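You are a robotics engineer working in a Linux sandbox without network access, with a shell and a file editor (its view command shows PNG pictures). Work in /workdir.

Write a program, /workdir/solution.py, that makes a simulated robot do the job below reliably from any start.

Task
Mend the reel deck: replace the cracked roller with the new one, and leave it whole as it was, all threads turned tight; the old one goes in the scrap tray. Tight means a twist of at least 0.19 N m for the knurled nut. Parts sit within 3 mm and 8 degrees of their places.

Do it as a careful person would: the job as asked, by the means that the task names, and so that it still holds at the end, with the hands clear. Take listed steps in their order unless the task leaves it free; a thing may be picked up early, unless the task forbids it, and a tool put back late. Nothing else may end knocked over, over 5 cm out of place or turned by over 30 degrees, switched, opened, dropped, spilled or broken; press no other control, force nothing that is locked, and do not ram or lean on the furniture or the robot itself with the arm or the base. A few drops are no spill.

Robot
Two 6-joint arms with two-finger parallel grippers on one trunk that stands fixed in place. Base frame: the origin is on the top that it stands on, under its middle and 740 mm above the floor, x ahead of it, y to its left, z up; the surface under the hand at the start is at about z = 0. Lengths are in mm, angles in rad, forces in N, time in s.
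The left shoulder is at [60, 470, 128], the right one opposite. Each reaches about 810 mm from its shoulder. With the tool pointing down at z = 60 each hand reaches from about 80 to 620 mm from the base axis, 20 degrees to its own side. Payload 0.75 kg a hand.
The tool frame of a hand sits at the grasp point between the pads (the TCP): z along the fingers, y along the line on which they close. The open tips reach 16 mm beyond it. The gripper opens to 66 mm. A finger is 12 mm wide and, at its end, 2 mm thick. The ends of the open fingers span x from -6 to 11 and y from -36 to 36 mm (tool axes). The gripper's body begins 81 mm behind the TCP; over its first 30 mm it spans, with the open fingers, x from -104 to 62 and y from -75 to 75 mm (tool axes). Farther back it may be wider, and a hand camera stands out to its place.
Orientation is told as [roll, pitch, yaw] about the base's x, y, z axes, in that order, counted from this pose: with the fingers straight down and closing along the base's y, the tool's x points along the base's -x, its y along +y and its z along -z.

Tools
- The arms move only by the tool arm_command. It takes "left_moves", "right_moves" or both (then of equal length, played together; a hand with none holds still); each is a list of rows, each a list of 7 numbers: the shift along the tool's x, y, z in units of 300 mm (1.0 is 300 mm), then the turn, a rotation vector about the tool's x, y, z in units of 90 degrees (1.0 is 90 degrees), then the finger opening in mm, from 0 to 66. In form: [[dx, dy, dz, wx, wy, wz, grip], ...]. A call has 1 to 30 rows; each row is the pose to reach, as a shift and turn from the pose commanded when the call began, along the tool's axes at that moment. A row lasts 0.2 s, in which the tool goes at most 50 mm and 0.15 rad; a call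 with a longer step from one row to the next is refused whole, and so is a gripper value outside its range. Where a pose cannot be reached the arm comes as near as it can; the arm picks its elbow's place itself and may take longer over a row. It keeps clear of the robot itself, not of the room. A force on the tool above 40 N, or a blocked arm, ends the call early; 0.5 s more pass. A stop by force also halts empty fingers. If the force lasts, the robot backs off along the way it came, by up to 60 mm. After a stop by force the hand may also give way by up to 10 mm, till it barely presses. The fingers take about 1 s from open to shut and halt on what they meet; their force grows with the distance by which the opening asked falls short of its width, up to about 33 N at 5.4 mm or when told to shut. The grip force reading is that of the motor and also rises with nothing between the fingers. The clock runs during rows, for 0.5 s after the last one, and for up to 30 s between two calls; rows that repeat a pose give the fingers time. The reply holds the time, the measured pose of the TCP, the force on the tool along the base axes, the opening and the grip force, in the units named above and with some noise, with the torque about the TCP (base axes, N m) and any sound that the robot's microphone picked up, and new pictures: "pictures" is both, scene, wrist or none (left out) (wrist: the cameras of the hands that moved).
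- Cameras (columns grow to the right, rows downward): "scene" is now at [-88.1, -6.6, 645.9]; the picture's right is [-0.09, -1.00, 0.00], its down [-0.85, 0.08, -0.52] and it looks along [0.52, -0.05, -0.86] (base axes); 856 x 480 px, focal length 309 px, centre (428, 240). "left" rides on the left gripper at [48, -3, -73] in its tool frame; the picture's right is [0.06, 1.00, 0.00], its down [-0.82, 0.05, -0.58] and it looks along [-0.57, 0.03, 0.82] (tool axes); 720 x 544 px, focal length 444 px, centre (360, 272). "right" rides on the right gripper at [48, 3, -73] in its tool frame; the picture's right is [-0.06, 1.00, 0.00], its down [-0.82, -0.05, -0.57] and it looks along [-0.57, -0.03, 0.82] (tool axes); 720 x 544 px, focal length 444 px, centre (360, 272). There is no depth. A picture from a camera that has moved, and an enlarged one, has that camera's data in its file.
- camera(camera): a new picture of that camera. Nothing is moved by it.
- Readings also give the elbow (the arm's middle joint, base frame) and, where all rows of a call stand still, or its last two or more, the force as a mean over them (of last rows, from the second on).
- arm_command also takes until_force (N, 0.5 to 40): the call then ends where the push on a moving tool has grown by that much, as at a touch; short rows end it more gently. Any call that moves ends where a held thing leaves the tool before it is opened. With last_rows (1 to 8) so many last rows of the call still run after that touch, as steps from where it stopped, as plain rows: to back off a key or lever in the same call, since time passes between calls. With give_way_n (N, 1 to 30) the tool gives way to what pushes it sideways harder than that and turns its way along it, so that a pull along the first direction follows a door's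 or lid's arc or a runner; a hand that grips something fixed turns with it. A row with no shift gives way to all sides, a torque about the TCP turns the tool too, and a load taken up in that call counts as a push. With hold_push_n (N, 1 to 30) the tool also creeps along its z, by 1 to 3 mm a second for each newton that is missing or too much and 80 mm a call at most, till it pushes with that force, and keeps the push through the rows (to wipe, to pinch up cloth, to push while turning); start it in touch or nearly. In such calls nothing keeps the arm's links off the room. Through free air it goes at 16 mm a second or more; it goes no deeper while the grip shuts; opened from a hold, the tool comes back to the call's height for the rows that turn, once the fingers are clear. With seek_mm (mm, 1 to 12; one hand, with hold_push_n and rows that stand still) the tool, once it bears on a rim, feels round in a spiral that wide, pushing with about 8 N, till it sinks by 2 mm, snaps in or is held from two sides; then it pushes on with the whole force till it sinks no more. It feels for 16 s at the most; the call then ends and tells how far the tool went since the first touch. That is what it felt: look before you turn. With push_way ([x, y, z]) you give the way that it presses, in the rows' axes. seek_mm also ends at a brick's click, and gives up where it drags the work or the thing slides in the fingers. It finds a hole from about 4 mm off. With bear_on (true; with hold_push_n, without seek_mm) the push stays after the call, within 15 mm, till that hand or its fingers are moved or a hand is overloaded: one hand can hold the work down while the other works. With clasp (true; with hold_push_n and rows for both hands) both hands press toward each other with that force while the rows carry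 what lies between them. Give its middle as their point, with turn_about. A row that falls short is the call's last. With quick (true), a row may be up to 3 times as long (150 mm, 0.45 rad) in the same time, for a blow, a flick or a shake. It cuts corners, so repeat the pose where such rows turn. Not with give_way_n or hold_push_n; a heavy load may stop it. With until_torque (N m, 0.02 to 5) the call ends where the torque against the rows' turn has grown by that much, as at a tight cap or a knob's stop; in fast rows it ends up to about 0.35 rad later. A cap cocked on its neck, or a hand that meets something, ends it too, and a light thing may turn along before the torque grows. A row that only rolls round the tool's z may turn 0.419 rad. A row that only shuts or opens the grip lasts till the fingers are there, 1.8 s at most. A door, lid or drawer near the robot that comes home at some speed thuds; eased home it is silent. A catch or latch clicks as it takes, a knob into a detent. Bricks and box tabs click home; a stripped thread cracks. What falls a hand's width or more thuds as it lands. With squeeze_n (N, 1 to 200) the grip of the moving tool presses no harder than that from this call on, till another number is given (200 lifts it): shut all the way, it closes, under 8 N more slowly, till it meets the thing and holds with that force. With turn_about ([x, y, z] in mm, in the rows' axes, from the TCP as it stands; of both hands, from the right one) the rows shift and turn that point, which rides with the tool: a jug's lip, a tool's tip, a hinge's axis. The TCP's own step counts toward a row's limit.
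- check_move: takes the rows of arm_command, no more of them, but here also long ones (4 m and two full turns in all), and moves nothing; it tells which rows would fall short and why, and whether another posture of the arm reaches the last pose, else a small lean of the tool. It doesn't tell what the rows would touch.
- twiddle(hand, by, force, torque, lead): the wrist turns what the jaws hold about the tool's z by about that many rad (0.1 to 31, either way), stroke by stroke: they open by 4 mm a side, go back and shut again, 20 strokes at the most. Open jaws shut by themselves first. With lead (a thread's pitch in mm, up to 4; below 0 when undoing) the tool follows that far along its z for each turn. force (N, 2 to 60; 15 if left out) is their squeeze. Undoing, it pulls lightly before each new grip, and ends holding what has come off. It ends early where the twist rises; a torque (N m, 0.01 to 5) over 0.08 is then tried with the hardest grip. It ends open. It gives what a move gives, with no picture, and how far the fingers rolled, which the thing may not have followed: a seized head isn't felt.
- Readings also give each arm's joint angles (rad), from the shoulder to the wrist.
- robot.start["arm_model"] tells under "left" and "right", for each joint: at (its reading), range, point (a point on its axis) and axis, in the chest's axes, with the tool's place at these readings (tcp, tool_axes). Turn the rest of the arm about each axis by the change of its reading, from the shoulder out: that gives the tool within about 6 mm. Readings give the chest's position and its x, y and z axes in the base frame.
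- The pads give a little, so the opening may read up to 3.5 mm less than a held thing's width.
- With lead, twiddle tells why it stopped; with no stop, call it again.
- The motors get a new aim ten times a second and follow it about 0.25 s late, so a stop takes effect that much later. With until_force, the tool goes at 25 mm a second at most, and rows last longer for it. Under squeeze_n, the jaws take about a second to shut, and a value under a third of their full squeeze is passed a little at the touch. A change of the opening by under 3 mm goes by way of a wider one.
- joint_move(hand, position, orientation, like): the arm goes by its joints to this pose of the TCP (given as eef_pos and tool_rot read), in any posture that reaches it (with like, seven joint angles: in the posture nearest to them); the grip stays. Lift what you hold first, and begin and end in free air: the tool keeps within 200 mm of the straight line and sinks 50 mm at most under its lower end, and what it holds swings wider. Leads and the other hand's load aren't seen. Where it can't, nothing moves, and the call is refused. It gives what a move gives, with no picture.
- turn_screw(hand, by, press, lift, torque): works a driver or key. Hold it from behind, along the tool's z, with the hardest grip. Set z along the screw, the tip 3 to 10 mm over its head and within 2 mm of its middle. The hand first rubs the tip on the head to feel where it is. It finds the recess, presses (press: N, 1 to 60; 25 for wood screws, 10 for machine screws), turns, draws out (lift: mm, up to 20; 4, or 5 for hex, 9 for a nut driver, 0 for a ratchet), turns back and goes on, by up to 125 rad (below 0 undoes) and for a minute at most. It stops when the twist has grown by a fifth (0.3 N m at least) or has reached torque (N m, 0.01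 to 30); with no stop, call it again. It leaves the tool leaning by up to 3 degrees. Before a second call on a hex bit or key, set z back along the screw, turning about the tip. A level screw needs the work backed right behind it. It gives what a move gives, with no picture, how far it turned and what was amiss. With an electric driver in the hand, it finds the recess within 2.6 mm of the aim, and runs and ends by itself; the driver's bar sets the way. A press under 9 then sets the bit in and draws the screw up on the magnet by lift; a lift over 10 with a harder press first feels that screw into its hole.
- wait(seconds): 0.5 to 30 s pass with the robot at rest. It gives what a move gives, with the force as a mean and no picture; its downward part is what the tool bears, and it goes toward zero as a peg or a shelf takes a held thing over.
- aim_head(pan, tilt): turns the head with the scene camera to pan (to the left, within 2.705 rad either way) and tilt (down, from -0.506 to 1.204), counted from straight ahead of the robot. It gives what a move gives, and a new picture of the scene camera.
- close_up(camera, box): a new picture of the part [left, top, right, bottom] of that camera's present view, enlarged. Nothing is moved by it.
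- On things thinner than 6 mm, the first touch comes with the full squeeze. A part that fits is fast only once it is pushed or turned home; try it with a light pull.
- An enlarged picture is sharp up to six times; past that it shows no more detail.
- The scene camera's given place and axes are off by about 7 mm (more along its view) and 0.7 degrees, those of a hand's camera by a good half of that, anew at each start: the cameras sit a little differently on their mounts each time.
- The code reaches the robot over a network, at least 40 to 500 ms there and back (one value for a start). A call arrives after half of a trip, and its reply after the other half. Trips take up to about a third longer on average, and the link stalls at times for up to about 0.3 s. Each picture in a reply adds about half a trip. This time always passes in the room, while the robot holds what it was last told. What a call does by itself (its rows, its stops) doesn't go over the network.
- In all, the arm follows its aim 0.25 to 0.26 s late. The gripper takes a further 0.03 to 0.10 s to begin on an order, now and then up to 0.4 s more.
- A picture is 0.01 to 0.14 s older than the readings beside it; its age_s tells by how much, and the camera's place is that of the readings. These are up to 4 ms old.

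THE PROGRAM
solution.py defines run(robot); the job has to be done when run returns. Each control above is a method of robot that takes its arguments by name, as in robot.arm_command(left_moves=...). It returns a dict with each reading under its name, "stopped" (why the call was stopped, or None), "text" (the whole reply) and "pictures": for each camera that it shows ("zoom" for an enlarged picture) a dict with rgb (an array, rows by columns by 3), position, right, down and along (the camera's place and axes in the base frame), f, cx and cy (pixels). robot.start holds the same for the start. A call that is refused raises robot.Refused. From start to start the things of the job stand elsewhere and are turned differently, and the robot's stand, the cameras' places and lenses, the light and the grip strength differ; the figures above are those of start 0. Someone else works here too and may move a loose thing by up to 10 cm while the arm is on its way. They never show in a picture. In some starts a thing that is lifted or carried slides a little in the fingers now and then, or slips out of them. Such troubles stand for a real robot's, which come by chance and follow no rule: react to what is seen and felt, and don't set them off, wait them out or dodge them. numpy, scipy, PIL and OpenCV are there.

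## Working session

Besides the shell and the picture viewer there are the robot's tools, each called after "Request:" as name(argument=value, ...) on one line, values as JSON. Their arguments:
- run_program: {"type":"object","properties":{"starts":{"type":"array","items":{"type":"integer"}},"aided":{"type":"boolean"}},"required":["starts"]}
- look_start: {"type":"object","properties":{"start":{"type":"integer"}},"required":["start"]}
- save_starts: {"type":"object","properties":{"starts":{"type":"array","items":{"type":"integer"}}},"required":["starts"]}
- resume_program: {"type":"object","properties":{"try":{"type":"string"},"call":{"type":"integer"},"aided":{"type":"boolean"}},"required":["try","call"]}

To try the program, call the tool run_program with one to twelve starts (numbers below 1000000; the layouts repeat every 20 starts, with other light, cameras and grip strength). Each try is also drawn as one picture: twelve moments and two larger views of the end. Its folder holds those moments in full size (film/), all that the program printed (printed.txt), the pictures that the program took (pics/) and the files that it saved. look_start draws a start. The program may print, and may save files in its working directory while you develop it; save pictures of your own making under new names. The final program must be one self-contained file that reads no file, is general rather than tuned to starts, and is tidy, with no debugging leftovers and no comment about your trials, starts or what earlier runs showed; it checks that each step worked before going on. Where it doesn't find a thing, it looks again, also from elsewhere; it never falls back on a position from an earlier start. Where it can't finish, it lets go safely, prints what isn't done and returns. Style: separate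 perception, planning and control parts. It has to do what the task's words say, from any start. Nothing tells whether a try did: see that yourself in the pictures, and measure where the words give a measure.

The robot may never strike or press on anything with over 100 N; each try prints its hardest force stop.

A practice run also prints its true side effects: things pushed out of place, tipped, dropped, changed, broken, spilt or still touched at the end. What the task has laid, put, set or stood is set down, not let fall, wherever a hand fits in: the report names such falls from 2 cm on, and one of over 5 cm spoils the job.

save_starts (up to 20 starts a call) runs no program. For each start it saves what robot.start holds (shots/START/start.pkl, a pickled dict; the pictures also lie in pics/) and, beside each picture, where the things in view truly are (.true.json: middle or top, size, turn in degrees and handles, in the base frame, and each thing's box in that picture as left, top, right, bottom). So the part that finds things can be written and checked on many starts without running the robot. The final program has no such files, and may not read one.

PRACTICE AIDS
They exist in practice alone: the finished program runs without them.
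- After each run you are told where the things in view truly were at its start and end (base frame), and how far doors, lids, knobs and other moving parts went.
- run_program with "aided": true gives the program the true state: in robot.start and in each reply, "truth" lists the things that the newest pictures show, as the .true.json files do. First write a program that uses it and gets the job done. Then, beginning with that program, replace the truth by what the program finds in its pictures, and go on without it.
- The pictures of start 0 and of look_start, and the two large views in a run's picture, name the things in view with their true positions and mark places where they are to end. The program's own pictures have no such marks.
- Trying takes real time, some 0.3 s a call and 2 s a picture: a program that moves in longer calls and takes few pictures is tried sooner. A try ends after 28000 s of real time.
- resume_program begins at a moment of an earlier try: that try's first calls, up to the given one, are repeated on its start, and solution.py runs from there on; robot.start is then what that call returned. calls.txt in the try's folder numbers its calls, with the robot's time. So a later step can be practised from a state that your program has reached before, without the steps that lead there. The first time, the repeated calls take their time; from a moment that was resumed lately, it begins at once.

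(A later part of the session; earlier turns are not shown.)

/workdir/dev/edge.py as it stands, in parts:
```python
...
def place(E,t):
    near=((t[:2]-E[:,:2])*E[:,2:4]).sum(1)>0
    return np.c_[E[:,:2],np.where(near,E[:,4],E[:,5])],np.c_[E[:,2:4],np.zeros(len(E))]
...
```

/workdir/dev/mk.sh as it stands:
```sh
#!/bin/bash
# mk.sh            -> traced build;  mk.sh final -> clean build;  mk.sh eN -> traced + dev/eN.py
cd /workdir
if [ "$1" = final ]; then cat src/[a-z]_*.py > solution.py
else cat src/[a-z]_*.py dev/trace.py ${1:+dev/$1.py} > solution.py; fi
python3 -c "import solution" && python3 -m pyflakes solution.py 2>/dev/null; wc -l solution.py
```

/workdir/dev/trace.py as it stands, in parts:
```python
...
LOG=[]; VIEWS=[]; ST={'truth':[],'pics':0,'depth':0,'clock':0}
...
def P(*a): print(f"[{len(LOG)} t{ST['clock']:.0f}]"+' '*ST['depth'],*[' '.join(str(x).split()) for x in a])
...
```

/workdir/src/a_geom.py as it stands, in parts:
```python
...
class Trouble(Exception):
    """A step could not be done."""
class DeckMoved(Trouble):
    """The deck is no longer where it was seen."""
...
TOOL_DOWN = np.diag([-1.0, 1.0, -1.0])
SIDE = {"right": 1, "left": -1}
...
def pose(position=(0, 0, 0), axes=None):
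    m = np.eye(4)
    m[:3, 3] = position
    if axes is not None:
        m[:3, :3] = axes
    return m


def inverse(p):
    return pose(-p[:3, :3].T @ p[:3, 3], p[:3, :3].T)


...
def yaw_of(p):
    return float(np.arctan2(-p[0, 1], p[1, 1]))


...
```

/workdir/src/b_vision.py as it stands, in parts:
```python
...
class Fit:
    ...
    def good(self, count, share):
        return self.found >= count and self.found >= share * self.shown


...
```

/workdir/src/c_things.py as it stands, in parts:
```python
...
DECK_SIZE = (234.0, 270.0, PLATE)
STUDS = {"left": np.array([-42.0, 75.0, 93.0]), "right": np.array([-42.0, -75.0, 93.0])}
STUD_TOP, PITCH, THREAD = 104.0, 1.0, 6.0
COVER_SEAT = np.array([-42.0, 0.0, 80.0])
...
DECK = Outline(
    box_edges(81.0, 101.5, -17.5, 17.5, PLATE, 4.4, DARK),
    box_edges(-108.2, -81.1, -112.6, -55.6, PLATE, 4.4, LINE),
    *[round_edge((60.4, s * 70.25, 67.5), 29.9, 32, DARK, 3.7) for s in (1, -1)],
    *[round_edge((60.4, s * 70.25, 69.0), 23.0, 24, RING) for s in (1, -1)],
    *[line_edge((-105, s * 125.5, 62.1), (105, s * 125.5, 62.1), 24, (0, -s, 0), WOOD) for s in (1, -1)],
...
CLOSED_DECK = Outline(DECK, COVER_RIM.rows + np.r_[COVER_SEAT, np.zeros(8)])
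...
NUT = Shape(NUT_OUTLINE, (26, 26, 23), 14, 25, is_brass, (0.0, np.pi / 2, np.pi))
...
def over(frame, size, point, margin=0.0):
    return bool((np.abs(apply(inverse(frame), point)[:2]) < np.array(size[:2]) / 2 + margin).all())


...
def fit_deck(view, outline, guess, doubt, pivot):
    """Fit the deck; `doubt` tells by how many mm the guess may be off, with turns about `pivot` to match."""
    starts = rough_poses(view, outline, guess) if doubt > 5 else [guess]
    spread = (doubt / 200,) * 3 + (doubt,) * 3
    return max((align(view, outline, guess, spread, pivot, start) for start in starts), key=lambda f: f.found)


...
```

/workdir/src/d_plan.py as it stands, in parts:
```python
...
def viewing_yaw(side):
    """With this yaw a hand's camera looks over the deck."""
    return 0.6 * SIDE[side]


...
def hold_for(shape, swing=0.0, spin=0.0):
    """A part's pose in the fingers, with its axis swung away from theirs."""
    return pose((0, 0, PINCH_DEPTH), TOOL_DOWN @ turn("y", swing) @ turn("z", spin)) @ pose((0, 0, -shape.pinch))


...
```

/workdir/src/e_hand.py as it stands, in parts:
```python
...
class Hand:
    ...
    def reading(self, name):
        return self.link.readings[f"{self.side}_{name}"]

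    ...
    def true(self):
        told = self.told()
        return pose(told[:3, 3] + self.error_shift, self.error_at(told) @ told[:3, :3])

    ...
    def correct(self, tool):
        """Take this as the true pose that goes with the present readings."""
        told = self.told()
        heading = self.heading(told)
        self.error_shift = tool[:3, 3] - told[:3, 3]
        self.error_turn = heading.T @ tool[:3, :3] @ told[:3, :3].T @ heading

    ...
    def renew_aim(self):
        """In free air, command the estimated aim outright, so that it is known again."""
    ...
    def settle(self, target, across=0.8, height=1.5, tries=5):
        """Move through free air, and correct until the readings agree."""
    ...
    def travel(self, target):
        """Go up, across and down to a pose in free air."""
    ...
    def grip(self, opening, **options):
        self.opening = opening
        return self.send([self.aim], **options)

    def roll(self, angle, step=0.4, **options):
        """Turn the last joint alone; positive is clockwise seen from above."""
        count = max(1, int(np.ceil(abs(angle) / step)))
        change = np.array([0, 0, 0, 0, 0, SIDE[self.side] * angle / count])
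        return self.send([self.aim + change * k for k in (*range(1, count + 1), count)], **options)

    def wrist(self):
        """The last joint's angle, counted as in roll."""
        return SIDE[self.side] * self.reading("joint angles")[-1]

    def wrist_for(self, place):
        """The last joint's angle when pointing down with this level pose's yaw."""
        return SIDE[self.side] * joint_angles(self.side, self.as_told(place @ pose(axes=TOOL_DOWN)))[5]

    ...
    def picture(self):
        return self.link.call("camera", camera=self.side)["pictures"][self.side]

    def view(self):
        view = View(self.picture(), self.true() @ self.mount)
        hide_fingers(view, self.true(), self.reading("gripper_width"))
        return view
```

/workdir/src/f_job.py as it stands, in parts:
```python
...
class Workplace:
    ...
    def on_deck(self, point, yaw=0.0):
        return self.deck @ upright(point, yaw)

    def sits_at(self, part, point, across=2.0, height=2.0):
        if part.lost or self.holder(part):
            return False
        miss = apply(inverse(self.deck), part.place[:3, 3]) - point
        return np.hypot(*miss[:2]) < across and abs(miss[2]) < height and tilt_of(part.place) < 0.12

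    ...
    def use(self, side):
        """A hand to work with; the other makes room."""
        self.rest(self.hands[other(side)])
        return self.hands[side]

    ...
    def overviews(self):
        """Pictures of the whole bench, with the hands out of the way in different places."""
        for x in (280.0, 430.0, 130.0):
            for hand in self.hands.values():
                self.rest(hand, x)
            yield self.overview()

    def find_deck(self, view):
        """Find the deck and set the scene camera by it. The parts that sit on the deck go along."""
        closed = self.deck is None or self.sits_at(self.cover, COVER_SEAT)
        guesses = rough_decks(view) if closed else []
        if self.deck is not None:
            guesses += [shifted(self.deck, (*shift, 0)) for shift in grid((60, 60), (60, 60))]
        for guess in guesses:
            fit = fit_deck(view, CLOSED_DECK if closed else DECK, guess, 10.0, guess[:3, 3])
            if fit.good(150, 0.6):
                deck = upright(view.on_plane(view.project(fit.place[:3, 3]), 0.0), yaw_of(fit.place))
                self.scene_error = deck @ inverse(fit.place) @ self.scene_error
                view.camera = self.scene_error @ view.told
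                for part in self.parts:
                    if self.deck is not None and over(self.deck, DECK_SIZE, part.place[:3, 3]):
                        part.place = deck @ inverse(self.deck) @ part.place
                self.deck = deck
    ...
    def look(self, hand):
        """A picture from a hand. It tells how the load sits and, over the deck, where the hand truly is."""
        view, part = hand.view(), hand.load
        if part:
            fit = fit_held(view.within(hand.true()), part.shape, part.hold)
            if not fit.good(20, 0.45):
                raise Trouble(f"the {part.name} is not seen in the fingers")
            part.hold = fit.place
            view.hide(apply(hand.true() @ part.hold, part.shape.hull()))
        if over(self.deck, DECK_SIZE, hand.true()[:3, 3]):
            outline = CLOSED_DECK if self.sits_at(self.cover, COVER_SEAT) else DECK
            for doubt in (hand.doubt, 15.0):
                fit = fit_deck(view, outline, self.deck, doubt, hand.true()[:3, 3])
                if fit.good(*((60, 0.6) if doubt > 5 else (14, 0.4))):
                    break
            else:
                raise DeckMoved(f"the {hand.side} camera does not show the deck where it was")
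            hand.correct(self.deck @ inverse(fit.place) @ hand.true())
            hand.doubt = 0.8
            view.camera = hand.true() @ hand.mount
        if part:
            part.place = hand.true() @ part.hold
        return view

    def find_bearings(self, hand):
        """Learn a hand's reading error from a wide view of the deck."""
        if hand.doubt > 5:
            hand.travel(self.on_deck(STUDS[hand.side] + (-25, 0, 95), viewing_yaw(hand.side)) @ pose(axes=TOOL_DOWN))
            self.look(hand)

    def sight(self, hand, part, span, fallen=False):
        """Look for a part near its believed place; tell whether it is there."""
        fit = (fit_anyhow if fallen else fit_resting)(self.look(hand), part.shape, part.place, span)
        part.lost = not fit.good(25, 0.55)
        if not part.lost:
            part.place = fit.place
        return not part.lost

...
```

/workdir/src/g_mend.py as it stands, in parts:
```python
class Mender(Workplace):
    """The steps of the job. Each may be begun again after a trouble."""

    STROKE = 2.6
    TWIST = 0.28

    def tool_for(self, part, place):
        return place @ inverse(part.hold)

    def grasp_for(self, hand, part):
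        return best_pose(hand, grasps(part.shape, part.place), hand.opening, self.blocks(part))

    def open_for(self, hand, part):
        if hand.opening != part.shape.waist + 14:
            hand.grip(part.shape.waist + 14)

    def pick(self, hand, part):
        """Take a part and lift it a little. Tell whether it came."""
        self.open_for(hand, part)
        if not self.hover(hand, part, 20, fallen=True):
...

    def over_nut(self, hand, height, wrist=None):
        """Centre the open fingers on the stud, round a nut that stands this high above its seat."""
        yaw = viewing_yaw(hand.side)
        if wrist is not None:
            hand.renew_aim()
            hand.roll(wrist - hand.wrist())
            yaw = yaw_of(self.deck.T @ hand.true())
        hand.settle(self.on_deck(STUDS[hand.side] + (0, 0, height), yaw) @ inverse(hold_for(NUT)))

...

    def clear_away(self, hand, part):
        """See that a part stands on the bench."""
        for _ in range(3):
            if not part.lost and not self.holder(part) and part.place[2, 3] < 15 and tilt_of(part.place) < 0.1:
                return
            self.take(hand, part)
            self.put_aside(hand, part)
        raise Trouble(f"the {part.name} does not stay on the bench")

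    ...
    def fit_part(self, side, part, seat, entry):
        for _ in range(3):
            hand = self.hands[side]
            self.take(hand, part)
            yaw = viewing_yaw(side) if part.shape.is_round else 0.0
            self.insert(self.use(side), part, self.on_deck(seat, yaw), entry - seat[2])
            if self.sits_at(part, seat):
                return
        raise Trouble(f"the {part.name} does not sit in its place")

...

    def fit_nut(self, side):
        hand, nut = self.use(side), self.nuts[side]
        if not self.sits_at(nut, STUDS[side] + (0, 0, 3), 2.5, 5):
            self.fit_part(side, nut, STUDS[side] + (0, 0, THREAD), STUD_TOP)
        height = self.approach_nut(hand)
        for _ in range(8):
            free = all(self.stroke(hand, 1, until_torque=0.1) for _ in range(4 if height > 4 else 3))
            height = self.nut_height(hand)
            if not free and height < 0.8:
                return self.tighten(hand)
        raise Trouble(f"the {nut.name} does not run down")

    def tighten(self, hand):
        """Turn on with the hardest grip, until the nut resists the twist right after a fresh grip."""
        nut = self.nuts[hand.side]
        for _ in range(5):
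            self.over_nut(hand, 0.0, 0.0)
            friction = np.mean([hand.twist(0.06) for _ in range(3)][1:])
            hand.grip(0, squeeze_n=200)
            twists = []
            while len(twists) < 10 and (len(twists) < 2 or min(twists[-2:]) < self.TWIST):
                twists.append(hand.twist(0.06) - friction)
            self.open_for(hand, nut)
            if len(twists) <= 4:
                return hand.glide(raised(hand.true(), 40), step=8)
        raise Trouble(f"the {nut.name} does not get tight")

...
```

```bash
cd /workdir && python3 - <<'E'
import re
p='src/f_job.py'; s=open(p).read()
s=s.replace('''        for hand in self.hands.values():
            hand.doubt = 15.0

    def look(self, hand):
        """A picture from a hand. It tells how the load sits and, over the deck, where the hand truly is."""
''','''        for hand in self.hands.values():
            hand.doubt = max(hand.doubt, 4.0)

    def take_bearings(self, hand, view):
        """Correct a hand's pose by the deck, unless too little of the deck is in the picture."""
        outline = CLOSED_DECK if self.sits_at(self.cover, COVER_SEAT) else DECK
        for doubt in (hand.doubt, 15.0):
            fit = fit_deck(view, outline, self.deck, doubt, hand.true()[:3, 3])
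            if doubt < 5 and fit.shown < 28:
                return
            if fit.good(*((36, 0.6) if doubt > 5 else (20, 0.5))):
                hand.correct(self.deck @ inverse(fit.place) @ hand.true())
                hand.doubt, view.camera = 0.8, hand.true() @ hand.mount
                return
        raise DeckMoved(f"the {hand.side} camera does not show the deck where it was")

    def look(self, hand):
        """A picture from a hand. It tells how the load sits and, over the deck, where the hand truly is."""
''')
a=s.index('        if over(self.deck, DECK_SIZE, hand.true()[:3, 3]):\n            outline')
b=s.index('        if part:\n            part.place = hand.true() @ part.hold')
s=s[:a]+'''        if over(self.deck, DECK_SIZE, hand.true()[:3, 3]):
            self.take_bearings(hand, view)
'''+s[b:]
s=s.replace('''        if hand.doubt > 5:
            hand.travel(self.on_deck(STUDS[hand.side] + (-25, 0, 95), viewing_yaw(hand.side)) @ pose(axes=TOOL_DOWN))
            self.look(hand)
''','''        if hand.load is self.cover:
            hand.travel(self.on_deck(COVER_SEAT + (20, 0, 95)) @ inverse(self.cover.hold))
        elif hand.doubt > 5:
            hand.travel(self.on_deck(STUDS[hand.side] + (-25, 0, 95), viewing_yaw(hand.side)) @ pose(axes=TOOL_DOWN))
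        else:
            return
        self.look(hand)
''')
open(p,'w').write(s)

p='src/g_mend.py'; s=open(p).read()
a=s.index('    def over_nut(self'); b=s.index('    def clear_away(self')
s=s[:a]+'''    def on_stud(self, side):
        return self.sits_at(self.nuts[side], STUDS[side] + (0, 0, THREAD / 2), 2.5, THREAD)

    def over_nut(self, hand, wrist, above=0.0):
        """Set the wrist, and centre the open fingers on the stud at the nut's height."""
        hand.renew_aim()
        hand.roll(wrist - hand.wrist())
        yaw = yaw_of(inverse(self.deck) @ hand.true())
        hand.settle(self.on_deck(STUDS[hand.side] + (0, 0, self.undone[hand.side] + above), yaw) @ inverse(hold_for(NUT)))

    def nut_height(self, hand):
        """See how much higher the nut between the open fingers stands than it did at first."""
        nut = self.nuts[hand.side]
        self.over_nut(hand, hand.wrist_for(self.on_deck(STUDS[hand.side], viewing_yaw(hand.side))), 8.0)
        if not self.sight(hand, nut, 6) or not self.on_stud(hand.side):
            raise Trouble(f"the {nut.name} is not on its stud")
        return nut.place[2, 3] - self.first_heights.setdefault(hand.side, nut.place[2, 3])

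    def stroke(self, hand, way, **options):
        """Turn the nut by one swing of the wrist, down (1) or up (-1). Tell whether it went freely."""
        nut = self.nuts[hand.side]
        self.over_nut(hand, -way * self.STROKE, -1.0)
        hand.grip(0, squeeze_n=22)
        if abs(hand.reading("gripper_width") - NUT.waist) > 4:
            raise Trouble(f"the fingers missed the {nut.name}")
        start = hand.wrist()
        stopped = hand.roll(way * self.STROKE - start, **options)["stopped"]
        self.undone[hand.side] = np.clip(self.undone[hand.side] - (hand.wrist() - start) * PITCH / (2 * np.pi), 0, THREAD)
        nut.place = self.on_deck(STUDS[hand.side] + (0, 0, self.undone[hand.side]))
        self.open_for(hand, nut)
        return not stopped

    def approach_nut(self, hand):
        self.open_for(hand, self.nuts[hand.side])
        self.find_bearings(hand)
        hand.travel(self.on_deck(STUDS[hand.side] + (0, 0, 35), viewing_yaw(hand.side)) @ inverse(hold_for(NUT)))
        self.look(hand)
        return self.nut_height(hand)

    def remove_nut(self, side):
        hand, nut = self.use(side), self.nuts[side]
        for _ in range(5):
            if not self.on_stud(side):
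                return self.clear_away(hand, nut)
            self.undone[side] = np.clip(self.approach_nut(hand), 0, THREAD - PITCH)
            while self.undone[side] < THREAD:
                self.stroke(hand, -1)
            self.nut_height(hand)
            self.pick(hand, nut)
        raise Trouble(f"the {nut.name} does not come off")

'''+s[b:]
a=s.index('    def fit_nut(self'); b=s.index('    def tighten(self')
s=s[:a]+'''    def fit_nut(self, side):
        hand, nut = self.use(side), self.nuts[side]
        if not self.on_stud(side):
            self.fit_part(side, nut, STUDS[side] + (0, 0, THREAD), STUD_TOP)
        self.undone[side] = np.clip(self.approach_nut(hand), 0, THREAD)
        for _ in range(6):
            free = all(self.stroke(hand, 1, until_torque=0.1) for _ in range(3 if self.undone[side] > 4 else 6))
            height = self.nut_height(hand)
            self.undone[side] = np.clip(height, 0, THREAD)
            if not free and height < 1.0:
                return self.tighten(hand)
        raise Trouble(f"the {nut.name} does not run down")

'''+s[b:]
s=s.replace("self.over_nut(hand, 0.0, 0.0)","self.over_nut(hand, 0.0)")
s=s.replace('''    TWIST = 0.28

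''','''    TWIST = 0.28

    def __init__(self, robot):
        super().__init__(robot)
        self.undone = dict.fromkeys(SIDE, 0.0)
        self.first_heights = {}

''')
s=s.replace('''            if self.sits_at(part, seat):
                return
        raise Trouble(f"the {part.name} does not sit''','''            if self.sits_at(part, seat, height=3.0):
                return
        raise Trouble(f"the {part.name} does not sit''')
open(p,'w').write(s)
E
cat >> dev/trace.py <<'E'
_persist=Mender.persist
def snapshot(m):
    return dict(call=len(LOG),deck=m.deck,tray=m.tray,scene_error=m.scene_error,undone=m.undone,first=m.first_heights,
      parts=[(p.place,p.hold,p.lost) for p in m.parts],
      hands={s:{k:(v if k!='load' else (m.parts.index(v) if v else None)) for k,v in h.__dict__.items() if k!='link'} for s,h in m.hands.items()})
SNAPS=[]
def persist(self,step,*a,**k):
    _persist(self,step,*a,**k)
    SNAPS.append(copy.deepcopy(snapshot(self))); pickle.dump(SNAPS,open('snaps.pkl','wb')); P('snapshot',len(SNAPS))
Mender.persist=persist
E
sed -n 1,5p runs/010_start0/calls.txt | cut -c1-200; tail -3 runs/010_start0/calls.txt | cut -c1-200; dev/mk.sh
```

```text
1 1.4 s aim_head
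2 2.2 s joint_move
3 5.6 s arm_command
4 6.6 s arm_command
5 7.4 s joint_move
342 501.2 s close_up
343 504.4 s arm_command
344 504.5 s camera
1479 solution.py
```

Request:
run_program(starts=[0,1,2], aided=true)

```text
start 0: the program ran to its end; ended at 939 s after 679 calls; force stops 0; side effects: none; picture: runs/011_start0/film.png
truly, at the start (base frame, mm): new roller middle [395.0, -323.0, 20.0], turned -61.0 degrees; head cover middle [328.0, -30.0, 94.0], turned -90.0 degrees; knurled nut middle [328.0, 45.0, 104.0], turned -90.0 degrees; knurled nut middle [328.0, -105.0, 104.0], turned -90.0 degrees; scrap tray inside top [321.0, 264.0, 4.0], turned -70.0 degrees; portable reel deck middle [370.0, -30.0, 52.0], turned -90.0 degrees; scrap tray middle [321.0, 264.0, 15.0], turned -70.0 degrees; spares board middle [370.0, -383.0, 6.0], turned -96.0 degrees; reel deck leaflet middle [655.0, -11.0, 133.0], turned -91.0 degrees
truly, at the end (base frame, mm): new roller middle [328.0, -55.0, 75.0], turned -62.0 degrees; head cover middle [328.0, -30.0, 93.0], turned -90.0 degrees; knurled nut middle [328.0, 45.0, 104.0], turned 91.0 degrees; knurled nut middle [328.0, -105.0, 104.0], turned 100.0 degrees; cracked roller middle [325.0, 270.0, 13.0], turned -34.0 degrees; scrap tray inside top [321.0, 263.0, 4.0], turned -70.0 degrees; spares board middle [370.0, -383.0, 6.0], turned -96.0 degrees; scrap tray middle [321.0, 263.0, 15.0], turned -70.0 degrees; film viewer plug middle [197.0, -685.0, 215.0], turned 90.0 degrees; portable reel deck middle [370.0, -30.0, 52.0], turned -90.0 degrees; film viewer cord middle [214.0, -752.0, 134.0]; film viewer take-up reel middle [312.0, -779.0, 260.0], turned to 0.0 degrees (shut 0.0,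 open 360.0)
truly, parts that move: film viewer take-up reel turns from 0 (shut) to 360 (open) degrees: 0 at the start, 0 to 0 on the way, 0 at the end
 19.2 [95.0, 100.0]
[624 t878]  twist -> 0.28 w 24.7 wrist 23.0 [94.0, 100.0]
[625 t879]  twist -> 0.27 w 24.6 wrist 26.5 [94.0, 100.0]
[626 t880]  twist -> 0.25 w 24.8 wrist 30.0 [94.0, 100.0]
[627 t881]  twist -> 0.3 w 24.8 wrist 33.1 [94.0, 100.0]
[628 t882]  twist -> 0.37 w 24.7 wrist 36.6 [94.0, 100.0]
[629 t883]  twist -> 0.34 w 24.7 wrist 39.9 [93.0, 100.0]
the left nut does not get tight; trying again
[633 t889] look pic91 tcp [-43.04 75.42 153.57] Fz -1.4 deck 139/147 d[0.28 0.17 0.1 ] 0.11deg
[636 t891]  look pic92 tcp [-42.83 75.23 126.21] Fz 5.2 deck 115/138 d[-0.19 -0.09 -0.46] 0.17deg
[636 t891] sight -> True 56/77 left nut at [-42.12 75.51 94.8 ] tilt 0.9 | T [328.0, 45.0, 104.0] err [-0. 0.4 2.3] yaw 93.0 tilt 0
[641 t898]  >> arm_command stopped in row 2 (left hand): the torque grew by the amount asked; the commanded pose is now the measured one
[642 t899] stroke -> False wrist -2.52 Mz -0.12 w 25.4 tcp [ 0.67 0.04 26.01] [([328.0, 45.0, 104.0], 93.0)]
[646 t902]  look pic93 tcp [-42.2 75.47 126.93] Fz -3.2 deck 116/139 d[0.13 0.03 0.22] 0.05deg
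[646 t902] sight -> True 60/77 left nut at [-41.98 75.44 94.71] tilt 0.6 | T [328.0, 45.0, 104.0] err [0.1 0.3 2.2] yaw 93.0 tilt 0
[646 t902] tighten left
[650 t907]  twist -> 0.04 w 39.3 wrist 2.1 [93.0, 100.0]
[651 t908]  twist -> 0.02 w 39.3 wrist 5.6 [93.0, 100.0]
[652 t909]  twist -> 0.08 w 39.3 wrist 9.1 [93.0, 100.0]
[654 t911]  twist -> 0.27 w 25.0 wrist 11.2 [93.0, 100.0]
[655 t912]  twist -> 0.24 w 25.0 wrist 14.9 [93.0, 100.0]
[656 t913]  twist -> 0.31 w 25.0 wrist 18.2 [93.0, 100.0]
[657 t914]  twist -> 0.31 w 25.0 wrist 21.5 [93.0, 100.0]
[658 t915]  twist -> 0.27 w 24.7 wrist 25.5 [93.0, 100.0]
[659 t916]  twist -> 0.22 w 24.8 wrist 29.1 [92.0, 100.0]
[660 t917]  twist -> 0.27 w 24.8 wrist 32.1 [92.0, 100.0]
[661 t918]  twist -> 0.31 w 24.8 wrist 35.6 [92.0, 100.0]
[662 t919]  twist -> 0.33 w 24.7 wrist 38.7 [92.0, 100.0]
[663 t920]  twist -> 0.32 w 24.7 wrist 42.5 [92.0, 100.0]
[668 t925]  twist -> 0.05 w 38.7 wrist 4.0 [92.0, 100.0]
[669 t926]  twist -> 0.02 w 38.7 wrist 7.5 [92.0, 100.0]
[670 t927]  twist -> 0.02 w 38.7 wrist 11.0 [92.0, 100.0]
[672 t929]  twist -> 0.32 w 25.0 wrist 13.4 [92.0, 100.0]
[673 t930]  twist -> 0.16 w 25.0 wrist 17.4 [91.0, 100.0]
[674 t930]  twist -> 0.31 w 24.8 wrist 20.2 [91.0, 100.0]
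[675 t932]  twist -> 0.34 w 24.8 wrist 23.4 [91.0, 100.0]
[677 t934] snapshot 9
Done: fit and tighten the left nut.
[679 t939] snapshot 10
Done: bring the hands clear.

start 1: the program ran to its end; ended at 923 s after 710 calls; force stops 0; side effects: reel cover is still touched; picture: runs/011_start1/film.png
truly, at the start (base frame, mm): new roller middle [362.0, -173.0, 20.0], turned -120.0 degrees; head cover middle [328.0, 20.0, 94.0], turned -90.0 degrees; knurled nut middle [328.0, 95.0, 104.0], turned -90.0 degrees; knurled nut middle [328.0, -55.0, 104.0], turned -90.0 degrees; scrap tray inside top [405.0, 362.0, 4.0], turned -100.0 degrees; portable reel deck middle [370.0, 20.0, 52.0], turned -90.0 degrees; spares board middle [359.0, -292.0, 6.0], turned -82.0 degrees; scrap tray middle [405.0, 362.0, 15.0], turned -100.0 degrees; reel deck leaflet middle [645.0, 98.0, 133.0], turned -88.0 degrees
truly, at the end (base frame, mm): new roller middle [328.0, -6.0, 75.0], turned -149.0 degrees; head cover middle [329.0, 19.0, 110.0], turned -87.0 degrees; knurled nut middle [131.0, 251.0, 12.0], turned 119.0 degrees; knurled nut middle [122.0, -230.0, 12.0], turned 118.0 degrees; cracked roller middle [412.0, 364.0, 13.0], turned -123.0 degrees; scrap tray inside top [406.0, 362.0, 4.0], turned -100.0 degrees; portable reel deck middle [370.0, 20.0, 52.0], turned -90.0 degrees; spares board middle [359.0, -292.0, 6.0], turned -82.0 degrees; film viewer plug middle [197.0, -635.0, 215.0], turned 90.0 degrees; reel deck leaflet middle [645.0, 98.0, 133.0], turned -88.0 degrees; scrap tray middle [406.0, 362.0, 15.0], turned -100.0 degrees; film viewer cord middle [214.0, -702.0, 134.0]; film viewer take-up reel middle [312.0, -729.0, 260.0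], turned to 0.0 degrees (shut 0.0, open 360.0)
truly, parts that move: film viewer take-up reel turns from 0 (shut) to 360 (open) degrees: 0 at the start, 0 to 0 on the way, 0 at the end
  look pic122 tcp [-40.73 1.12 140.36] Fz -6.7 deck 9/12 d[0. 0. 0.] 0.00deg held 34/50 [ 1.51 -0.03 33.19] [-5. -0.3] w23.2 cover at [-41.03 -0.06 107.15] tilt 0.4 | T [327.0, 20.0, 120.0] err [ 2. -0.1 0.7] yaw -88.0 tilt 0
[671 t880]  look pic123 tcp [-41.32 -0.18 135.06] Fz 1.6 deck 8/10 d[0. 0. 0.] 0.00deg held 35/47 [ 2.42 -0.11 32.76] [-4.9 -0.3] w23.2 cover at [-41.48 -0.76 102.21] tilt 0.4 | T [327.0, 19.0, 115.0] err [1.5 0.3 0.7] yaw -88.0 tilt 1
[675 t884]  look pic124 tcp [-41.62 0.22 131.66] Fz -1.2 deck 8/10 d[0. 0. 0.] 0.00deg held 37/52 [ 1.02 -0.09 33.06] [-5.6 -0.3] w23.2 cover at [-41.76 -1.69 98.64] tilt 0.6 | T [327.0, 20.0, 112.0] err [ 1.2 -1.8 0.1] yaw -88.0 tilt 0
[682 t893]  look pic125 tcp [-41.62 0.02 126.46] Fz 7.3 deck 8/10 d[0. 0. 0.] 0.00deg held 36/48 [ 3.49 -0.14 32.57] [-8.6 -0.3] w23.2 cover at [-41.86 -0. 93.7 ] tilt 2.5 | T [327.0, 19.0, 106.0] err [1.1 0.4 1.2] yaw -88.0 tilt 2
[688 t899]  look pic126 tcp [-42.52 -0.79 138.96] Fz -3.6 deck 7/8 d[0. 0. 0.] 0.00deg held 37/48 [ 3.49 0.06 33.14] [-8.5 -0.3] w23.2 cover at [-42.42 -2.43 105.67] tilt 0.5 | T [326.0, 17.0, 119.0] err [1.5 0.6 0.2] yaw -88.0 tilt 1
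[694 t905]  look pic127 tcp [-41.83 1.42 130.76] Fz -1.6 deck 8/10 d[0. 0. 0.] 0.00deg held 36/50 [ 3.25 -0.09 32.74] [-8.9 -0.3] w23.2 cover at [-42.14 -0.32 97.9 ] tilt 0.2 | T [327.0, 20.0, 111.0] err [ 0.9 -0.4 0.4] yaw -88.0 tilt 0
[696 t907]  look pic128 tcp [-42.92 -0.59 121.36] Fz 16.7 deck 8/10 d[0. 0. 0.] 0.00deg held 29/49 [ 5.55 -0.09 32.43] [-15. -0.2] w23.2 cover at [-42.98 -0.25 88.45] tilt 6.1 | T [326.0, 19.0, 102.0] err [ 0.9 -0.7 -0.1] yaw -88.0 tilt 6
[702 t914]  look pic129 tcp [-42.45 2.91 137.56] Fz -0.9 deck 6/9 d[0. 0. 0.] 0.00deg held 37/49 [ 5.9 0.1 32.81] [-15.8 -0.4] w23.2 cover at [-42.61 0.09 104.34] tilt 1.0 | T [327.0, 20.0, 119.0] err [ 0.4 -0.1 -1.2] yaw -88.0 tilt 1
[708 t920]  look pic130 tcp [-42.05 3.11 132.06] Fz -3.0 deck 7/8 d[0. 0. 0.] 0.00deg held 33/50 [ 5.92 0. 32.54] [-16. -0.6] w23.2 cover at [-42.25 -0.27 99.16] tilt 0.2 | T [328.0, 20.0, 113.0] err [-0.3 -0.3 -0.3] yaw -88.0 tilt 1
[710 t923]  look pic131 tcp [-40.74 2.02 127.86] Fz 15.6 deck 7/8 d[0. 0. 0.] 0.00deg held 36/50 [ 6.14 0.07 32.68] [-16.6 -0.4] w23.2 cover at [-41. -1.59 94.8 ] tilt 0.2 | T [329.0, 19.0, 110.0] err [ 0. -0.6 -1.7] yaw -87.0 tilt 1
Stopped: the cover does not go over its pins. Not done: fit the cover, fit and tighten the right nut, fit and tighten the left nut, bring the hands clear.

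start 2: the program ran to its end; ended at 443 s after 295 calls; force stops 0; side effects: none; picture: runs/011_start2/film.png
truly, at the start (base frame, mm): new roller middle [327.0, -354.0, 20.0], turned 65.0 degrees; head cover middle [328.0, -30.0, 94.0], turned -90.0 degrees; knurled nut middle [328.0, 45.0, 104.0], turned -90.0 degrees; knurled nut middle [328.0, -105.0, 104.0], turned -90.0 degrees; scrap tray inside top [461.0, 312.0, 4.0], turned -80.0 degrees; portable reel deck middle [370.0, -30.0, 52.0], turned -90.0 degrees; spares board middle [360.0, -335.0, 6.0], turned -95.0 degrees; scrap tray middle [461.0, 312.0, 15.0], turned -80.0 degrees; reel deck leaflet middle [677.0, -19.0, 133.0], turned -88.0 degrees
truly, at the end (base frame, mm): new roller middle [328.0, -55.0, 75.0], turned 61.0 degrees; head cover middle [110.0, -96.0, 14.0], turned -90.0 degrees; knurled nut middle [117.0, 233.0, 12.0], turned 114.0 degrees; knurled nut middle [119.0, -245.0, 12.0], turned 123.0 degrees; cracked roller middle [466.0, 319.0, 13.0], turned -80.0 degrees; scrap tray inside top [461.0, 312.0, 4.0], turned -80.0 degrees; portable reel deck middle [370.0, -30.0, 52.0], turned -90.0 degrees; scrap tray middle [461.0, 312.0, 15.0], turned -80.0 degrees; spares board middle [360.0, -335.0, 6.0], turned -95.0 degrees; reel deck leaflet middle [677.0, -19.0, 133.0], turned -88.0 degrees
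69 t412]    look pic49 tcp [ -41.21 -324.83 59.19] Fz 5.4
[269 t412]   sight -> True 82/102 new roller at [ -41.37 -324.77 10.59] tilt 1.5 | T [327.0, -354.0, 20.0] err [ 1.4 -0.9 -0.4] yaw 65.0 tilt 0
[274 t418]   look pic50 tcp [ -40.91 -325.03 62.39] Fz -7.9 held 54/78 [-0.54 -0.14 21.65] [-2.4 0.7] w28.9 new roller at [ -39.9 -324.36 40.77] tilt 0.8 | T [329.0, -353.0, 51.0] err [ 1.1 -1.2 -1.2] yaw 65.0 tilt 0
[274 t418] insert right new roller
[278 t425]  look pic51 tcp [-44.76 -26.66 144.16] Fz 4.8 deck 90/93 d[-0.39 -0.04 -0.44] 0.51deg held 59/79 [-0.64 -0.18 21.85] [-2.2 0.9] w28.9 new roller at [-43.38 -25.93 122.35] tilt 0.9 | T [326.0, -56.0, 133.0] err [ 0.5 0.2 -1.6] yaw 60.0 tilt 1
[280 t426]  look pic52 tcp [-43.31 -25.53 119.12] Fz 5.7 deck 76/77 d[-0.05 0.14 -0.13] 0.15deg held 58/79 [-0.58 -0.19 21.83] [-2.6 1. ] w28.9 new roller at [-42.13 -24.69 97.33] tilt 0.5 | T [327.0, -55.0, 108.0] err [ 0.9 0.4 -1.7] yaw 60.0 tilt 1
[286 t432]  look pic53 tcp [-44.27 -24.85 111.87] Fz 0.6 deck 79/82 d[ 0.23 -0.13 0.15] 0.05deg held 59/79 [-0.61 -0.19 21.85] [-2.5 0.9] w28.9 new roller at [-43.18 -23.72 90.06] tilt 0.4 | T [326.0, -55.0, 100.0] err [ 0.9 1.2 -0.9] yaw 61.0 tilt 2
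[288 t433]  look pic54 tcp [-43.1 -25.8 111.37] Fz 1.8 deck 77/79 d[-0.02 -0.14 0.1 ] 0.10deg held 58/79 [-0.61 -0.17 21.85] [-2.4 0.9] w28.9 new roller at [-41.9 -24.73 89.57] tilt 0.2 | T [327.0, -55.0, 100.0] err [ 1.1 0.2 -1.4] yaw 61.0 tilt 2
[290 t435]  look pic55 tcp [-42.75 -25.62 100.09] Fz 5.2 deck 71/76 d[0.15 0.19 0.11] 0.06deg held 58/79 [-0.57 -0.18 21.82] [-2.6 1. ] w28.9 new roller at [-41.6 -24.57 78.31] tilt 0.1 | T [328.0, -55.0, 88.0] err [ 0.4 0.4 -0.7] yaw 61.0 tilt 2
[291 t437]  let_go right
[294 t441]   look pic56 tcp [-43.66 -27.24 116.45] Fz -7.4 deck 99/101 d[-0.01 0.17 -0.14] 0.17deg
[294 t441]  sight -> True 80/103 new roller at [-41.58 -24.28 65.04] tilt 0.2 | T [328.0, -55.0, 75.0] err [ 0.4 0.7 -1. ] yaw 61.0 tilt 0
[294 t441] snapshot 6
Done: fit the new roller.
[294 t441] take right cover
neither hand can get at the cover; trying again
[295 t443] take right cover
neither hand can get at the cover; trying again
[295 t443] take right cover
neither hand can get at the cover; trying again
[295 t443] take right cover
neither hand can get at the cover; trying again
[295 t443] take right cover
Stopped: neither hand can get at the cover. Not done: fit the cover, fit and tighten the right nut, fit and tighten the left nut, bring the hands clear.
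```

```bash
cd /workdir; ls -la --time-style=full-iso runs/011_*/printed.txt; awk '/Done: fit the cover/{f=1} f' runs/011_start0/printed.txt | cut -c1-230 | head -120
```

```text
-rw-r--r-- 1 agent agent 29810 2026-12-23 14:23:21.720585332 +0000 runs/011_start0/printed.txt
-rw-r--r-- 1 agent agent 31605 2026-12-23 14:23:29.284585609 +0000 runs/011_start1/printed.txt
-rw-r--r-- 1 agent agent 13655 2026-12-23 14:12:44.472562041 +0000 runs/011_start2/printed.txt
Done: fit the cover.
[334 t488] take right right nut
[334 t488]  pick right right nut
[338 t495]    look pic65 tcp [-236.16 -202.39 82.68] Fz 4.7
[338 t495]   sight -> True 77/78 right nut at [-234.08 -201.52 -0.28] tilt 0.7 | T [136.0, -232.0, 12.0] err [-0.2 0.4 -0.8] yaw 123.0 tilt 0
[340 t497]    look pic66 tcp [-234.96 -200.29 53.98] Fz 6.0
[340 t497]   sight -> True 74/78 right nut at [-233.74 -201.57 0.1 ] tilt 0.5 | T [136.0, -232.0, 12.0] err [ 0.2 0.5 -0.4] yaw 123.0 tilt 0
[345 t503]   look pic67 tcp [-233.26 -200.19 57.48] Fz -9.8 held 48/53 [ 0.13 -0.05 26.19] [-0.2 -0.1] w24.8 right nut at [-233.01 -200.03 31.29] tilt 0.8 | T [136.0, -231.0, 43.0] err [ 0.9 0.9 -0.2] yaw 123.0 tilt 1
[345 t503] insert right right nut
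[348 t508]  look pic68 tcp [-43.18 -76.06 168.1 ] Fz -5.6 deck 107/111 d[-1.49 -0.12 0.03] 0.26deg held 46/53 [ 0.29 -0.03 26.23] [-0.3 -0.1] w24.8 right nut at [-43.15 -76.23 141.88] tilt 0.2 | T [326.0, -106.0, 153.0] err [ 0.8 
[354 t513]  look pic69 tcp [-41.85 -74.01 142.55] Fz -8.5 deck 102/103 d[ 0.04 0.15 -0.26] 0.08deg held 47/52 [ 0.27 -0.12 26.26] [-0.4 0.1] w24.8 right nut at [-41.86 -74.25 116.28] tilt 0.2 | T [328.0, -104.0, 128.0] err [ 0.1 -
[360 t518]  look pic70 tcp [-41.34 -75.13 135.45] Fz 0.8 deck 99/101 d[ 0.11 -0.12 0.1 ] 0.07deg held 47/52 [ 0.49 -0.08 26.06] [-0.6 0. ] w24.7 right nut at [-41.56 -75.29 109.38] tilt 0.2 | T [328.0, -105.0, 121.0] err [ 0.5 -0.
[362 t520]  look pic71 tcp [-41.73 -74.93 125.26] Fz 11.8 deck 100/100 d[0.01 0. 0.21] 0.04deg held 47/52 [ 0.38 -0.19 26.33] [-1. 0.4] w24.7 right nut at [-41.66 -75.02 98.92] tilt 0.3 | T [328.0, -105.0, 110.0] err [0.3 0. 0.4] 
[363 t522]  let_go right
[366 t524]   look pic72 tcp [-44.81 -75.62 166.82] Fz -7.6 deck 153/157 d[0.12 0.01 0.07] 0.10deg
[366 t524]  sight -> True 74/78 right nut at [-41.68 -75.13 99.18] tilt 0.3 | T [328.0, -105.0, 110.0] err [ 0.3 -0.1 0.7] yaw 123.0 tilt 0
[368 t525] look pic73 tcp [-42. -74.52 152.72] Fz -5.2 deck 149/152 d[-0.28 0.1 -0. ] 0.12deg
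[371 t528]  look pic74 tcp [-42.49 -75.72 132.7 ] Fz 6.0 deck 136/144 d[ 0.01 -0.1 -0.02] 0.07deg
[371 t528] sight -> True 67/78 right nut at [-41.75 -75.08 99.46] tilt 0.4 | T [328.0, -105.0, 110.0] err [ 0.2 -0.1 1. ] yaw 123.0 tilt 0
[376 t538] stroke -> True wrist 2.60 Mz 0.06 w 24.8 tcp [-0.79 0.68 28.9 ] [([328.0, -105.0, 110.0], -174.0)]
[381 t551] stroke -> True wrist 2.59 Mz 0.05 w 25.2 tcp [-0.09 0.58 32.8 ] [([328.0, -105.0, 109.0], -110.0)]
[386 t561] stroke -> True wrist 2.60 Mz 0.12 w 25.0 tcp [-0.19 -0.42 25.1 ] [([328.0, -105.0, 108.0], -46.0)]
[390 t565]  look pic75 tcp [-41.29 -75.37 129.55] Fz -3.2 deck 136/143 d[ 0.1 -0.05 -0.15] 0.08deg
[390 t565] sight -> True 63/78 right nut at [-41.58 -75.17 96.93] tilt 0.9 | T [328.0, -105.0, 108.0] err [ 0.3 -0.1 0.4] yaw -46.0 tilt 0
[395 t574] stroke -> True wrist 2.60 Mz 0.04 w 25.2 tcp [-0.89 0.03 28.55] [([328.0, -105.0, 107.0], 17.0)]
[400 t587] stroke -> True wrist 2.59 Mz 0.04 w 25.0 tcp [-0.89 -1.37 27.55] [([328.0, -105.0, 106.0], 81.0)]
[405 t599] stroke -> True wrist 2.60 Mz 0.05 w 25.0 tcp [ 0.71 1.23 25.95] [([328.0, -105.0, 106.0], 145.0)]
[410 t612] stroke -> True wrist 2.60 Mz 0.06 w 25.2 tcp [ 0.61 -0.77 26.45] [([328.0, -105.0, 105.0], -152.0)]
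[414 t620]  >> arm_command stopped in row 7 (right hand): the torque grew by the amount asked; the commanded pose is now the measured one
[415 t621] stroke -> False wrist -0.55 Mz -0.08 w 25.1 tcp [ 0.21 -0.67 25.95] [([328.0, -105.0, 104.0], 123.0)]
[419 t624]  look pic76 tcp [-41.84 -75.34 128.48] Fz -6.5 deck 141/145 d[0.05 0.12 0.23] 0.09deg
[419 t624] sight -> True 63/78 right nut at [-41.56 -75.15 93.37] tilt 0.8 | T [328.0, -105.0, 104.0] err [ 0.3 -0.1 0.9] yaw 123.0 tilt 0
[419 t624] tighten right
[422 t627]  twist -> 0.09 w 39.0 wrist 2.8 [122.0, 123.0]
[423 t628]  twist -> 0.07 w 39.0 wrist 6.4 [122.0, 123.0]
[424 t629]  twist -> 0.01 w 39.0 wrist 10.0 [122.0, 123.0]
[426 t631]  twist -> 0.09 w 25.0 wrist 12.9 [122.0, 120.0]
[427 t632]  twist -> 0.11 w 25.0 wrist 16.6 [122.0, 117.0]
[428 t633]  twist -> 0.14 w 25.0 wrist 19.8 [122.0, 113.0]
[429 t634]  twist -> 0.22 w 25.0 wrist 23.0 [122.0, 110.0]
[430 t635]  twist -> 0.29 w 25.0 wrist 25.8 [122.0, 107.0]
[431 t636]  twist -> 0.32 w 24.8 wrist 29.1 [122.0, 105.0]
[432 t637]  twist -> 0.3 w 24.8 wrist 33.1 [122.0, 103.0]
[433 t638]  twist -> 0.34 w 24.4 wrist 36.3 [122.0, 102.0]
[434 t639]  twist -> 0.31 w 24.4 wrist 39.5 [122.0, 101.0]
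[435 t640]  twist -> 0.23 w 24.8 wrist 43.4 [122.0, 101.0]
[442 t647]  twist -> 0.01 w 38.7 wrist 4.2 [122.0, 101.0]
[443 t648]  twist -> 0.04 w 38.7 wrist 7.8 [122.0, 101.0]
[444 t649]  twist -> 0.09 w 38.7 wrist 10.8 [122.0, 101.0]
[446 t651]  twist -> 0.32 w 25.0 wrist 13.2 [122.0, 101.0]
[447 t652]  twist -> 0.37 w 25.0 wrist 16.4 [122.0, 100.0]
[448 t653]  twist -> 0.36 w 25.0 wrist 20.2 [122.0, 100.0]
[450 t656] snapshot 8
Done: fit and tighten the right nut.
[452 t660] take left left nut
[452 t660]  pick left left nut
[456 t666]    look pic77 tcp [-233.27 277.48 82.39] Fz 6.3
[456 t666]   sight -> True 74/78 left nut at [-232.41 277.36 0.31] tilt 1.1 | T [137.0, 248.0, 12.0] err [ 0.4 -0.7 -0.2] yaw 122.0 tilt 0
[458 t668]    look pic78 tcp [-234.77 276.18 52.09] Fz 5.9
[458 t668]   sight -> True 63/77 left nut at [-232.23 277.63 1.6 ] tilt 2.1 | T [137.0, 248.0, 12.0] err [ 0.3 -0.3 1.1] yaw 122.0 tilt 0
[463 t674]   look pic79 tcp [-233.57 277.88 54.39] Fz -9.6 held 45/54 [-1.34 -0.02 26.77] [-0.9 0.2] w25.0 left nut at [-231.38 276.89 27.69] tilt 1.5 | T [138.0, 247.0, 39.0] err [ 0.3 -0.1 0.2] yaw 122.0 tilt 0
[463 t674] insert left left nut
[467 t681]  look pic80 tcp [-43.02 75.45 169.56] Fz -6.6 deck 88/98 d[0.28 0.12 0.27] 0.26deg held 31/55 [-1.05 0.12 26.6 ] [-1.4 0.1] w25.0 left nut at [-41.81 74.93 142.97] tilt 0.9 | T [328.0, 45.0, 153.0] err [ 0.3 -0.2 1.5] y
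[473 t687]  look pic81 tcp [-43.88 75.73 141.75] Fz -7.1 deck 85/98 d[-0.16 0.18 -0.21] 0.15deg held 34/55 [-1.08 0.29 26.82] [-1.5 0. ] w25.0 left nut at [-42.26 74.98 114.96] tilt 0.0 | T [327.0, 45.0, 126.0] err [ 0.7 -0. 0.5] 
[479 t692]  look pic82 tcp [-44.64 75.6 134.42] Fz -7.7 deck 87/100 d[ 0.04 0.07 -0.23] 0.08deg held 36/55 [-1.08 0.14 26.82] [-1.5 0.1] w25.0 left nut at [-43.1 74.78 107.63] tilt 0.1 | T [327.0, 45.0, 119.0] err [-0.1 -0.2 0.1] 
[481 t694]  look pic83 tcp [-43.73 75.97 135.89] Fz -5.3 deck 86/98 d[-0.19 0.07 -0.03] 0.08deg held 35/54 [-1.23 0.18 26.93] [-1.3 -0. ] w25.0 left nut at [-41.99 75.02 109. ] tilt 0.3 | T [328.0, 45.0, 120.0] err [-0. 0. 0.5] ya
[483 t697]  look pic84 tcp [-43.27 76.02 126.1 ] Fz 10.8 deck 80/93 d[0.06 0.05 0.11] 0.13deg held 40/54 [-1.05 0.18 26.54] [-1. -0.7] w25.0 left nut at [-41.7 75.21 99.59] tilt 0.9 | T [328.0, 45.0, 110.0] err [0.1 0.1 1.1] yaw 1
[484 t698]  let_go left
[487 t701]   look pic85 tcp [-43.36 77.19 166.64] Fz -6.2 deck 138/150 d[0.71 0.07 0.44] 0.29deg
[487 t701]  sight -> True 73/78 left nut at [-41.54 75.52 101.3 ] tilt 1.7 | T [328.0, 45.0, 110.0] err [0.1 0.5 2.8] yaw 122.0 tilt 0
[489 t702] look pic86 tcp [-41.96 75.89 153.56] Fz -3.9 deck 132/146 d[ 0.09 -0.1 -0.07] 0.03deg
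[492 t705]  look pic87 tcp [-42.6 75.07 132.74] Fz 5.1 deck 115/140 d[-0.23 0.08 -0.22] 0.18deg
[492 t705] sight -> True 58/78 left nut at [-41.67 75.3 100.54] tilt 0.6 | T [328.0, 45.0, 110.0] err [0.2 0.2 2. ] yaw 122.0 tilt 0
[497 t714] stroke -> True wrist 2.60 Mz 0.02 w 25.2 tcp [ 0.5 0.17 28.44] [([328.0, 45.0, 110.0], -174.0)]
[506 t730] stroke -> True wrist 2.60 Mz 0.06 w 25.0 tcp [ 0.61 -0.33 28.04] [([328.0, 45.0, 109.0], -111.0)]
[511 t740] stroke -> True wrist 2.60 Mz 0.05 w 25.2 tcp [ 0.2 0.87 29.04] [([328.0, 45.0, 108.0], -49.0)]
[514 t744]  look pic88 tcp [-41.75 75.15 131.81] Fz -6.0 deck 116/140 d[ 0.05 -0.12 0.17] 0.05deg
[514 t744] sight -> True 59/77 left nut at [-41.79 75.3 98.08] tilt 0.4 | T [328.0, 45.0, 108.0] err [0.2 0.2 1.6] yaw -49.0 tilt 0
[519 t753] stroke -> True wrist 2.60 Mz 0.06 w 24.8 tcp [-0.55 0.65 24.01] [([328.0, 45.0, 107.0], 15.0)]
[524 t764] stroke -> True wrist 2.60 Mz 0.07 w 25.0 tcp [ 1.45 0.25 30.81] [([328.0, 45.0, 106.0], 79.0)]
[532 t779] stroke -> True wrist 2.60 Mz 0.08 w 25.2 tcp [ 0.45 0.05 29.81] [([328.0, 45.0, 106.0], 144.0)]
[537 t784]  look pic89 tcp [-42.02 75.41 128.27] Fz -4.0 deck 117/139 d[-0.17 0.16 -0.24] 0.09deg
[537 t784] sight -> True 60/77 left nut at [-41.69 75.14 95.46] tilt 0.3 | T [328.0, 45.0, 106.0] err [0.4 0.1 1. ] yaw 144.0 tilt 0
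[544 t796] stroke -> True wrist 2.59 Mz 0.02 w 25.0 tcp [ 0.68 -0.29 25.97] [([328.0, 45.0, 105.0], -153.0)]
[548 t804]  >> arm_command stopped in row 6 (left hand): the torque grew by the amount asked; the commanded pose is now the measured one
[549 t804] stroke -> False wrist -0.71 Mz -0.21 w 25.1 tcp [-0.72 0.71 26.37] [([328.0, 45.0, 104.0], 110.0)]
[553 t807]  look pic90 tcp [-41.12 74.95 128.66] Fz -4.7 deck 116/137 d[ 0.1 -0.17 0.29] 0.04deg
[553 t807] sight -> True 56/77 left nut at [-42.07 75.44 94.79] tilt 0.6 | T [328.0, 45.0, 104.0] err [0. 0.3 2.3] yaw 110.0 tilt 0
[553 t807] tighten left
[556 t810]  twist -> 0.04 w 39.1 wrist 3.4 [110.0, 100.0]
[557 t811]  twist -> 0.07 w 39.1 wrist 6.6 [110.0, 100.0]
[558 t812]  twist -> -0.01 w 39.1 wrist 10.3 [110.0, 100.0]
[560 t814]  twist -> 0.24 w 24.4 wrist 12.7 [107.0, 100.0]
[561 t815]  twist -> 0.2 w 24.8 wrist 16.2 [107.0, 100.0]
[562 t816]  twist -> 0.3 w 24.7 wrist 19.8 [105.0, 100.0]
[563 t817]  twist -> 0.35 w 24.7 wrist 22.8 [104.0, 100.0]
[564 t818]  twist -> 0.34 w 24.7 wrist 26.0 [102.0, 100.0]
[571 t825]  twist -> 0.02 w 38.7 wrist 4.0 [102.0, 100.0]
[572 t826]  twist -> 0.01 w 38.7 wrist 7.3 [102.0, 100.0]
[573 t827]  twist -> 0.04 w 38.7 wrist 10.9 [102.0, 100.0]
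[575 t829]  twist -> 0.33 w 24.8 wrist 13.2 [102.0, 100.0]
[576 t830]  twist -> 0.27 w 24.6 wrist 16.7 [101.0, 100.0]
[577 t831]  twist -> 0.23 w 24.7 wrist 20.5 [101.0, 100.0]
[578 t832]  twist -> 0.28 w 24.8 wrist 23.8 [101.0, 100.0]
[579 t833]  twist -> 0.29 w 24.7 wrist 27.0 [100.0, 100.0]
[580 t834]  twist -> 0.37 w 24.8 wrist 30.3 [100.0, 100.0]
[581 t835]  twist -> 0.28 w 24.7 wrist 34.1 [99.0, 100.0]
[582 t836]  twist -> 0.24 w 24.8 wrist 37.6 [99.0, 100.0]
[583 t837]  twist -> 0.3 w 24.8 wrist 41.1 [99.0, 100.0]
[584 t838]  twist -> 0.31 w 24.8 wrist 44.0 [99.0, 100.0]
[588 t842]  twist -> 0.03 w 38.7 wrist 3.1 [99.0, 100.0]
[589 t843]  twist -> 0.0 w 38.7 wrist 6.5 [99.0, 100.0]
[590 t844]  twist -> 0.05 w 38.7 wrist 10.1 [99.0, 100.0]
[592 t846]  twist -> 0.25 w 25.0 wrist 12.8 [98.0, 100.0]
[593 t847]  twist -> 0.31 w 25.0 wrist 16.0 [98.0, 100.0]
[594 t848]  twist -> 0.28 w 24.6 wrist 19.5 [98.0, 100.0]
[595 t849]  twist -> 0.26 w 24.6 wrist 23.1 [98.0, 100.0]
[596 t850]  twist -> 0.28 w 24.8 wrist 26.5 [98.0, 100.0]
[597 t851]  twist -> 0.31 w 24.7 wrist 29.6 [97.0, 100.0]
[598 t852]  twist -> 0.38 w 24.7 wrist 33.1 [97.0, 100.0]
```

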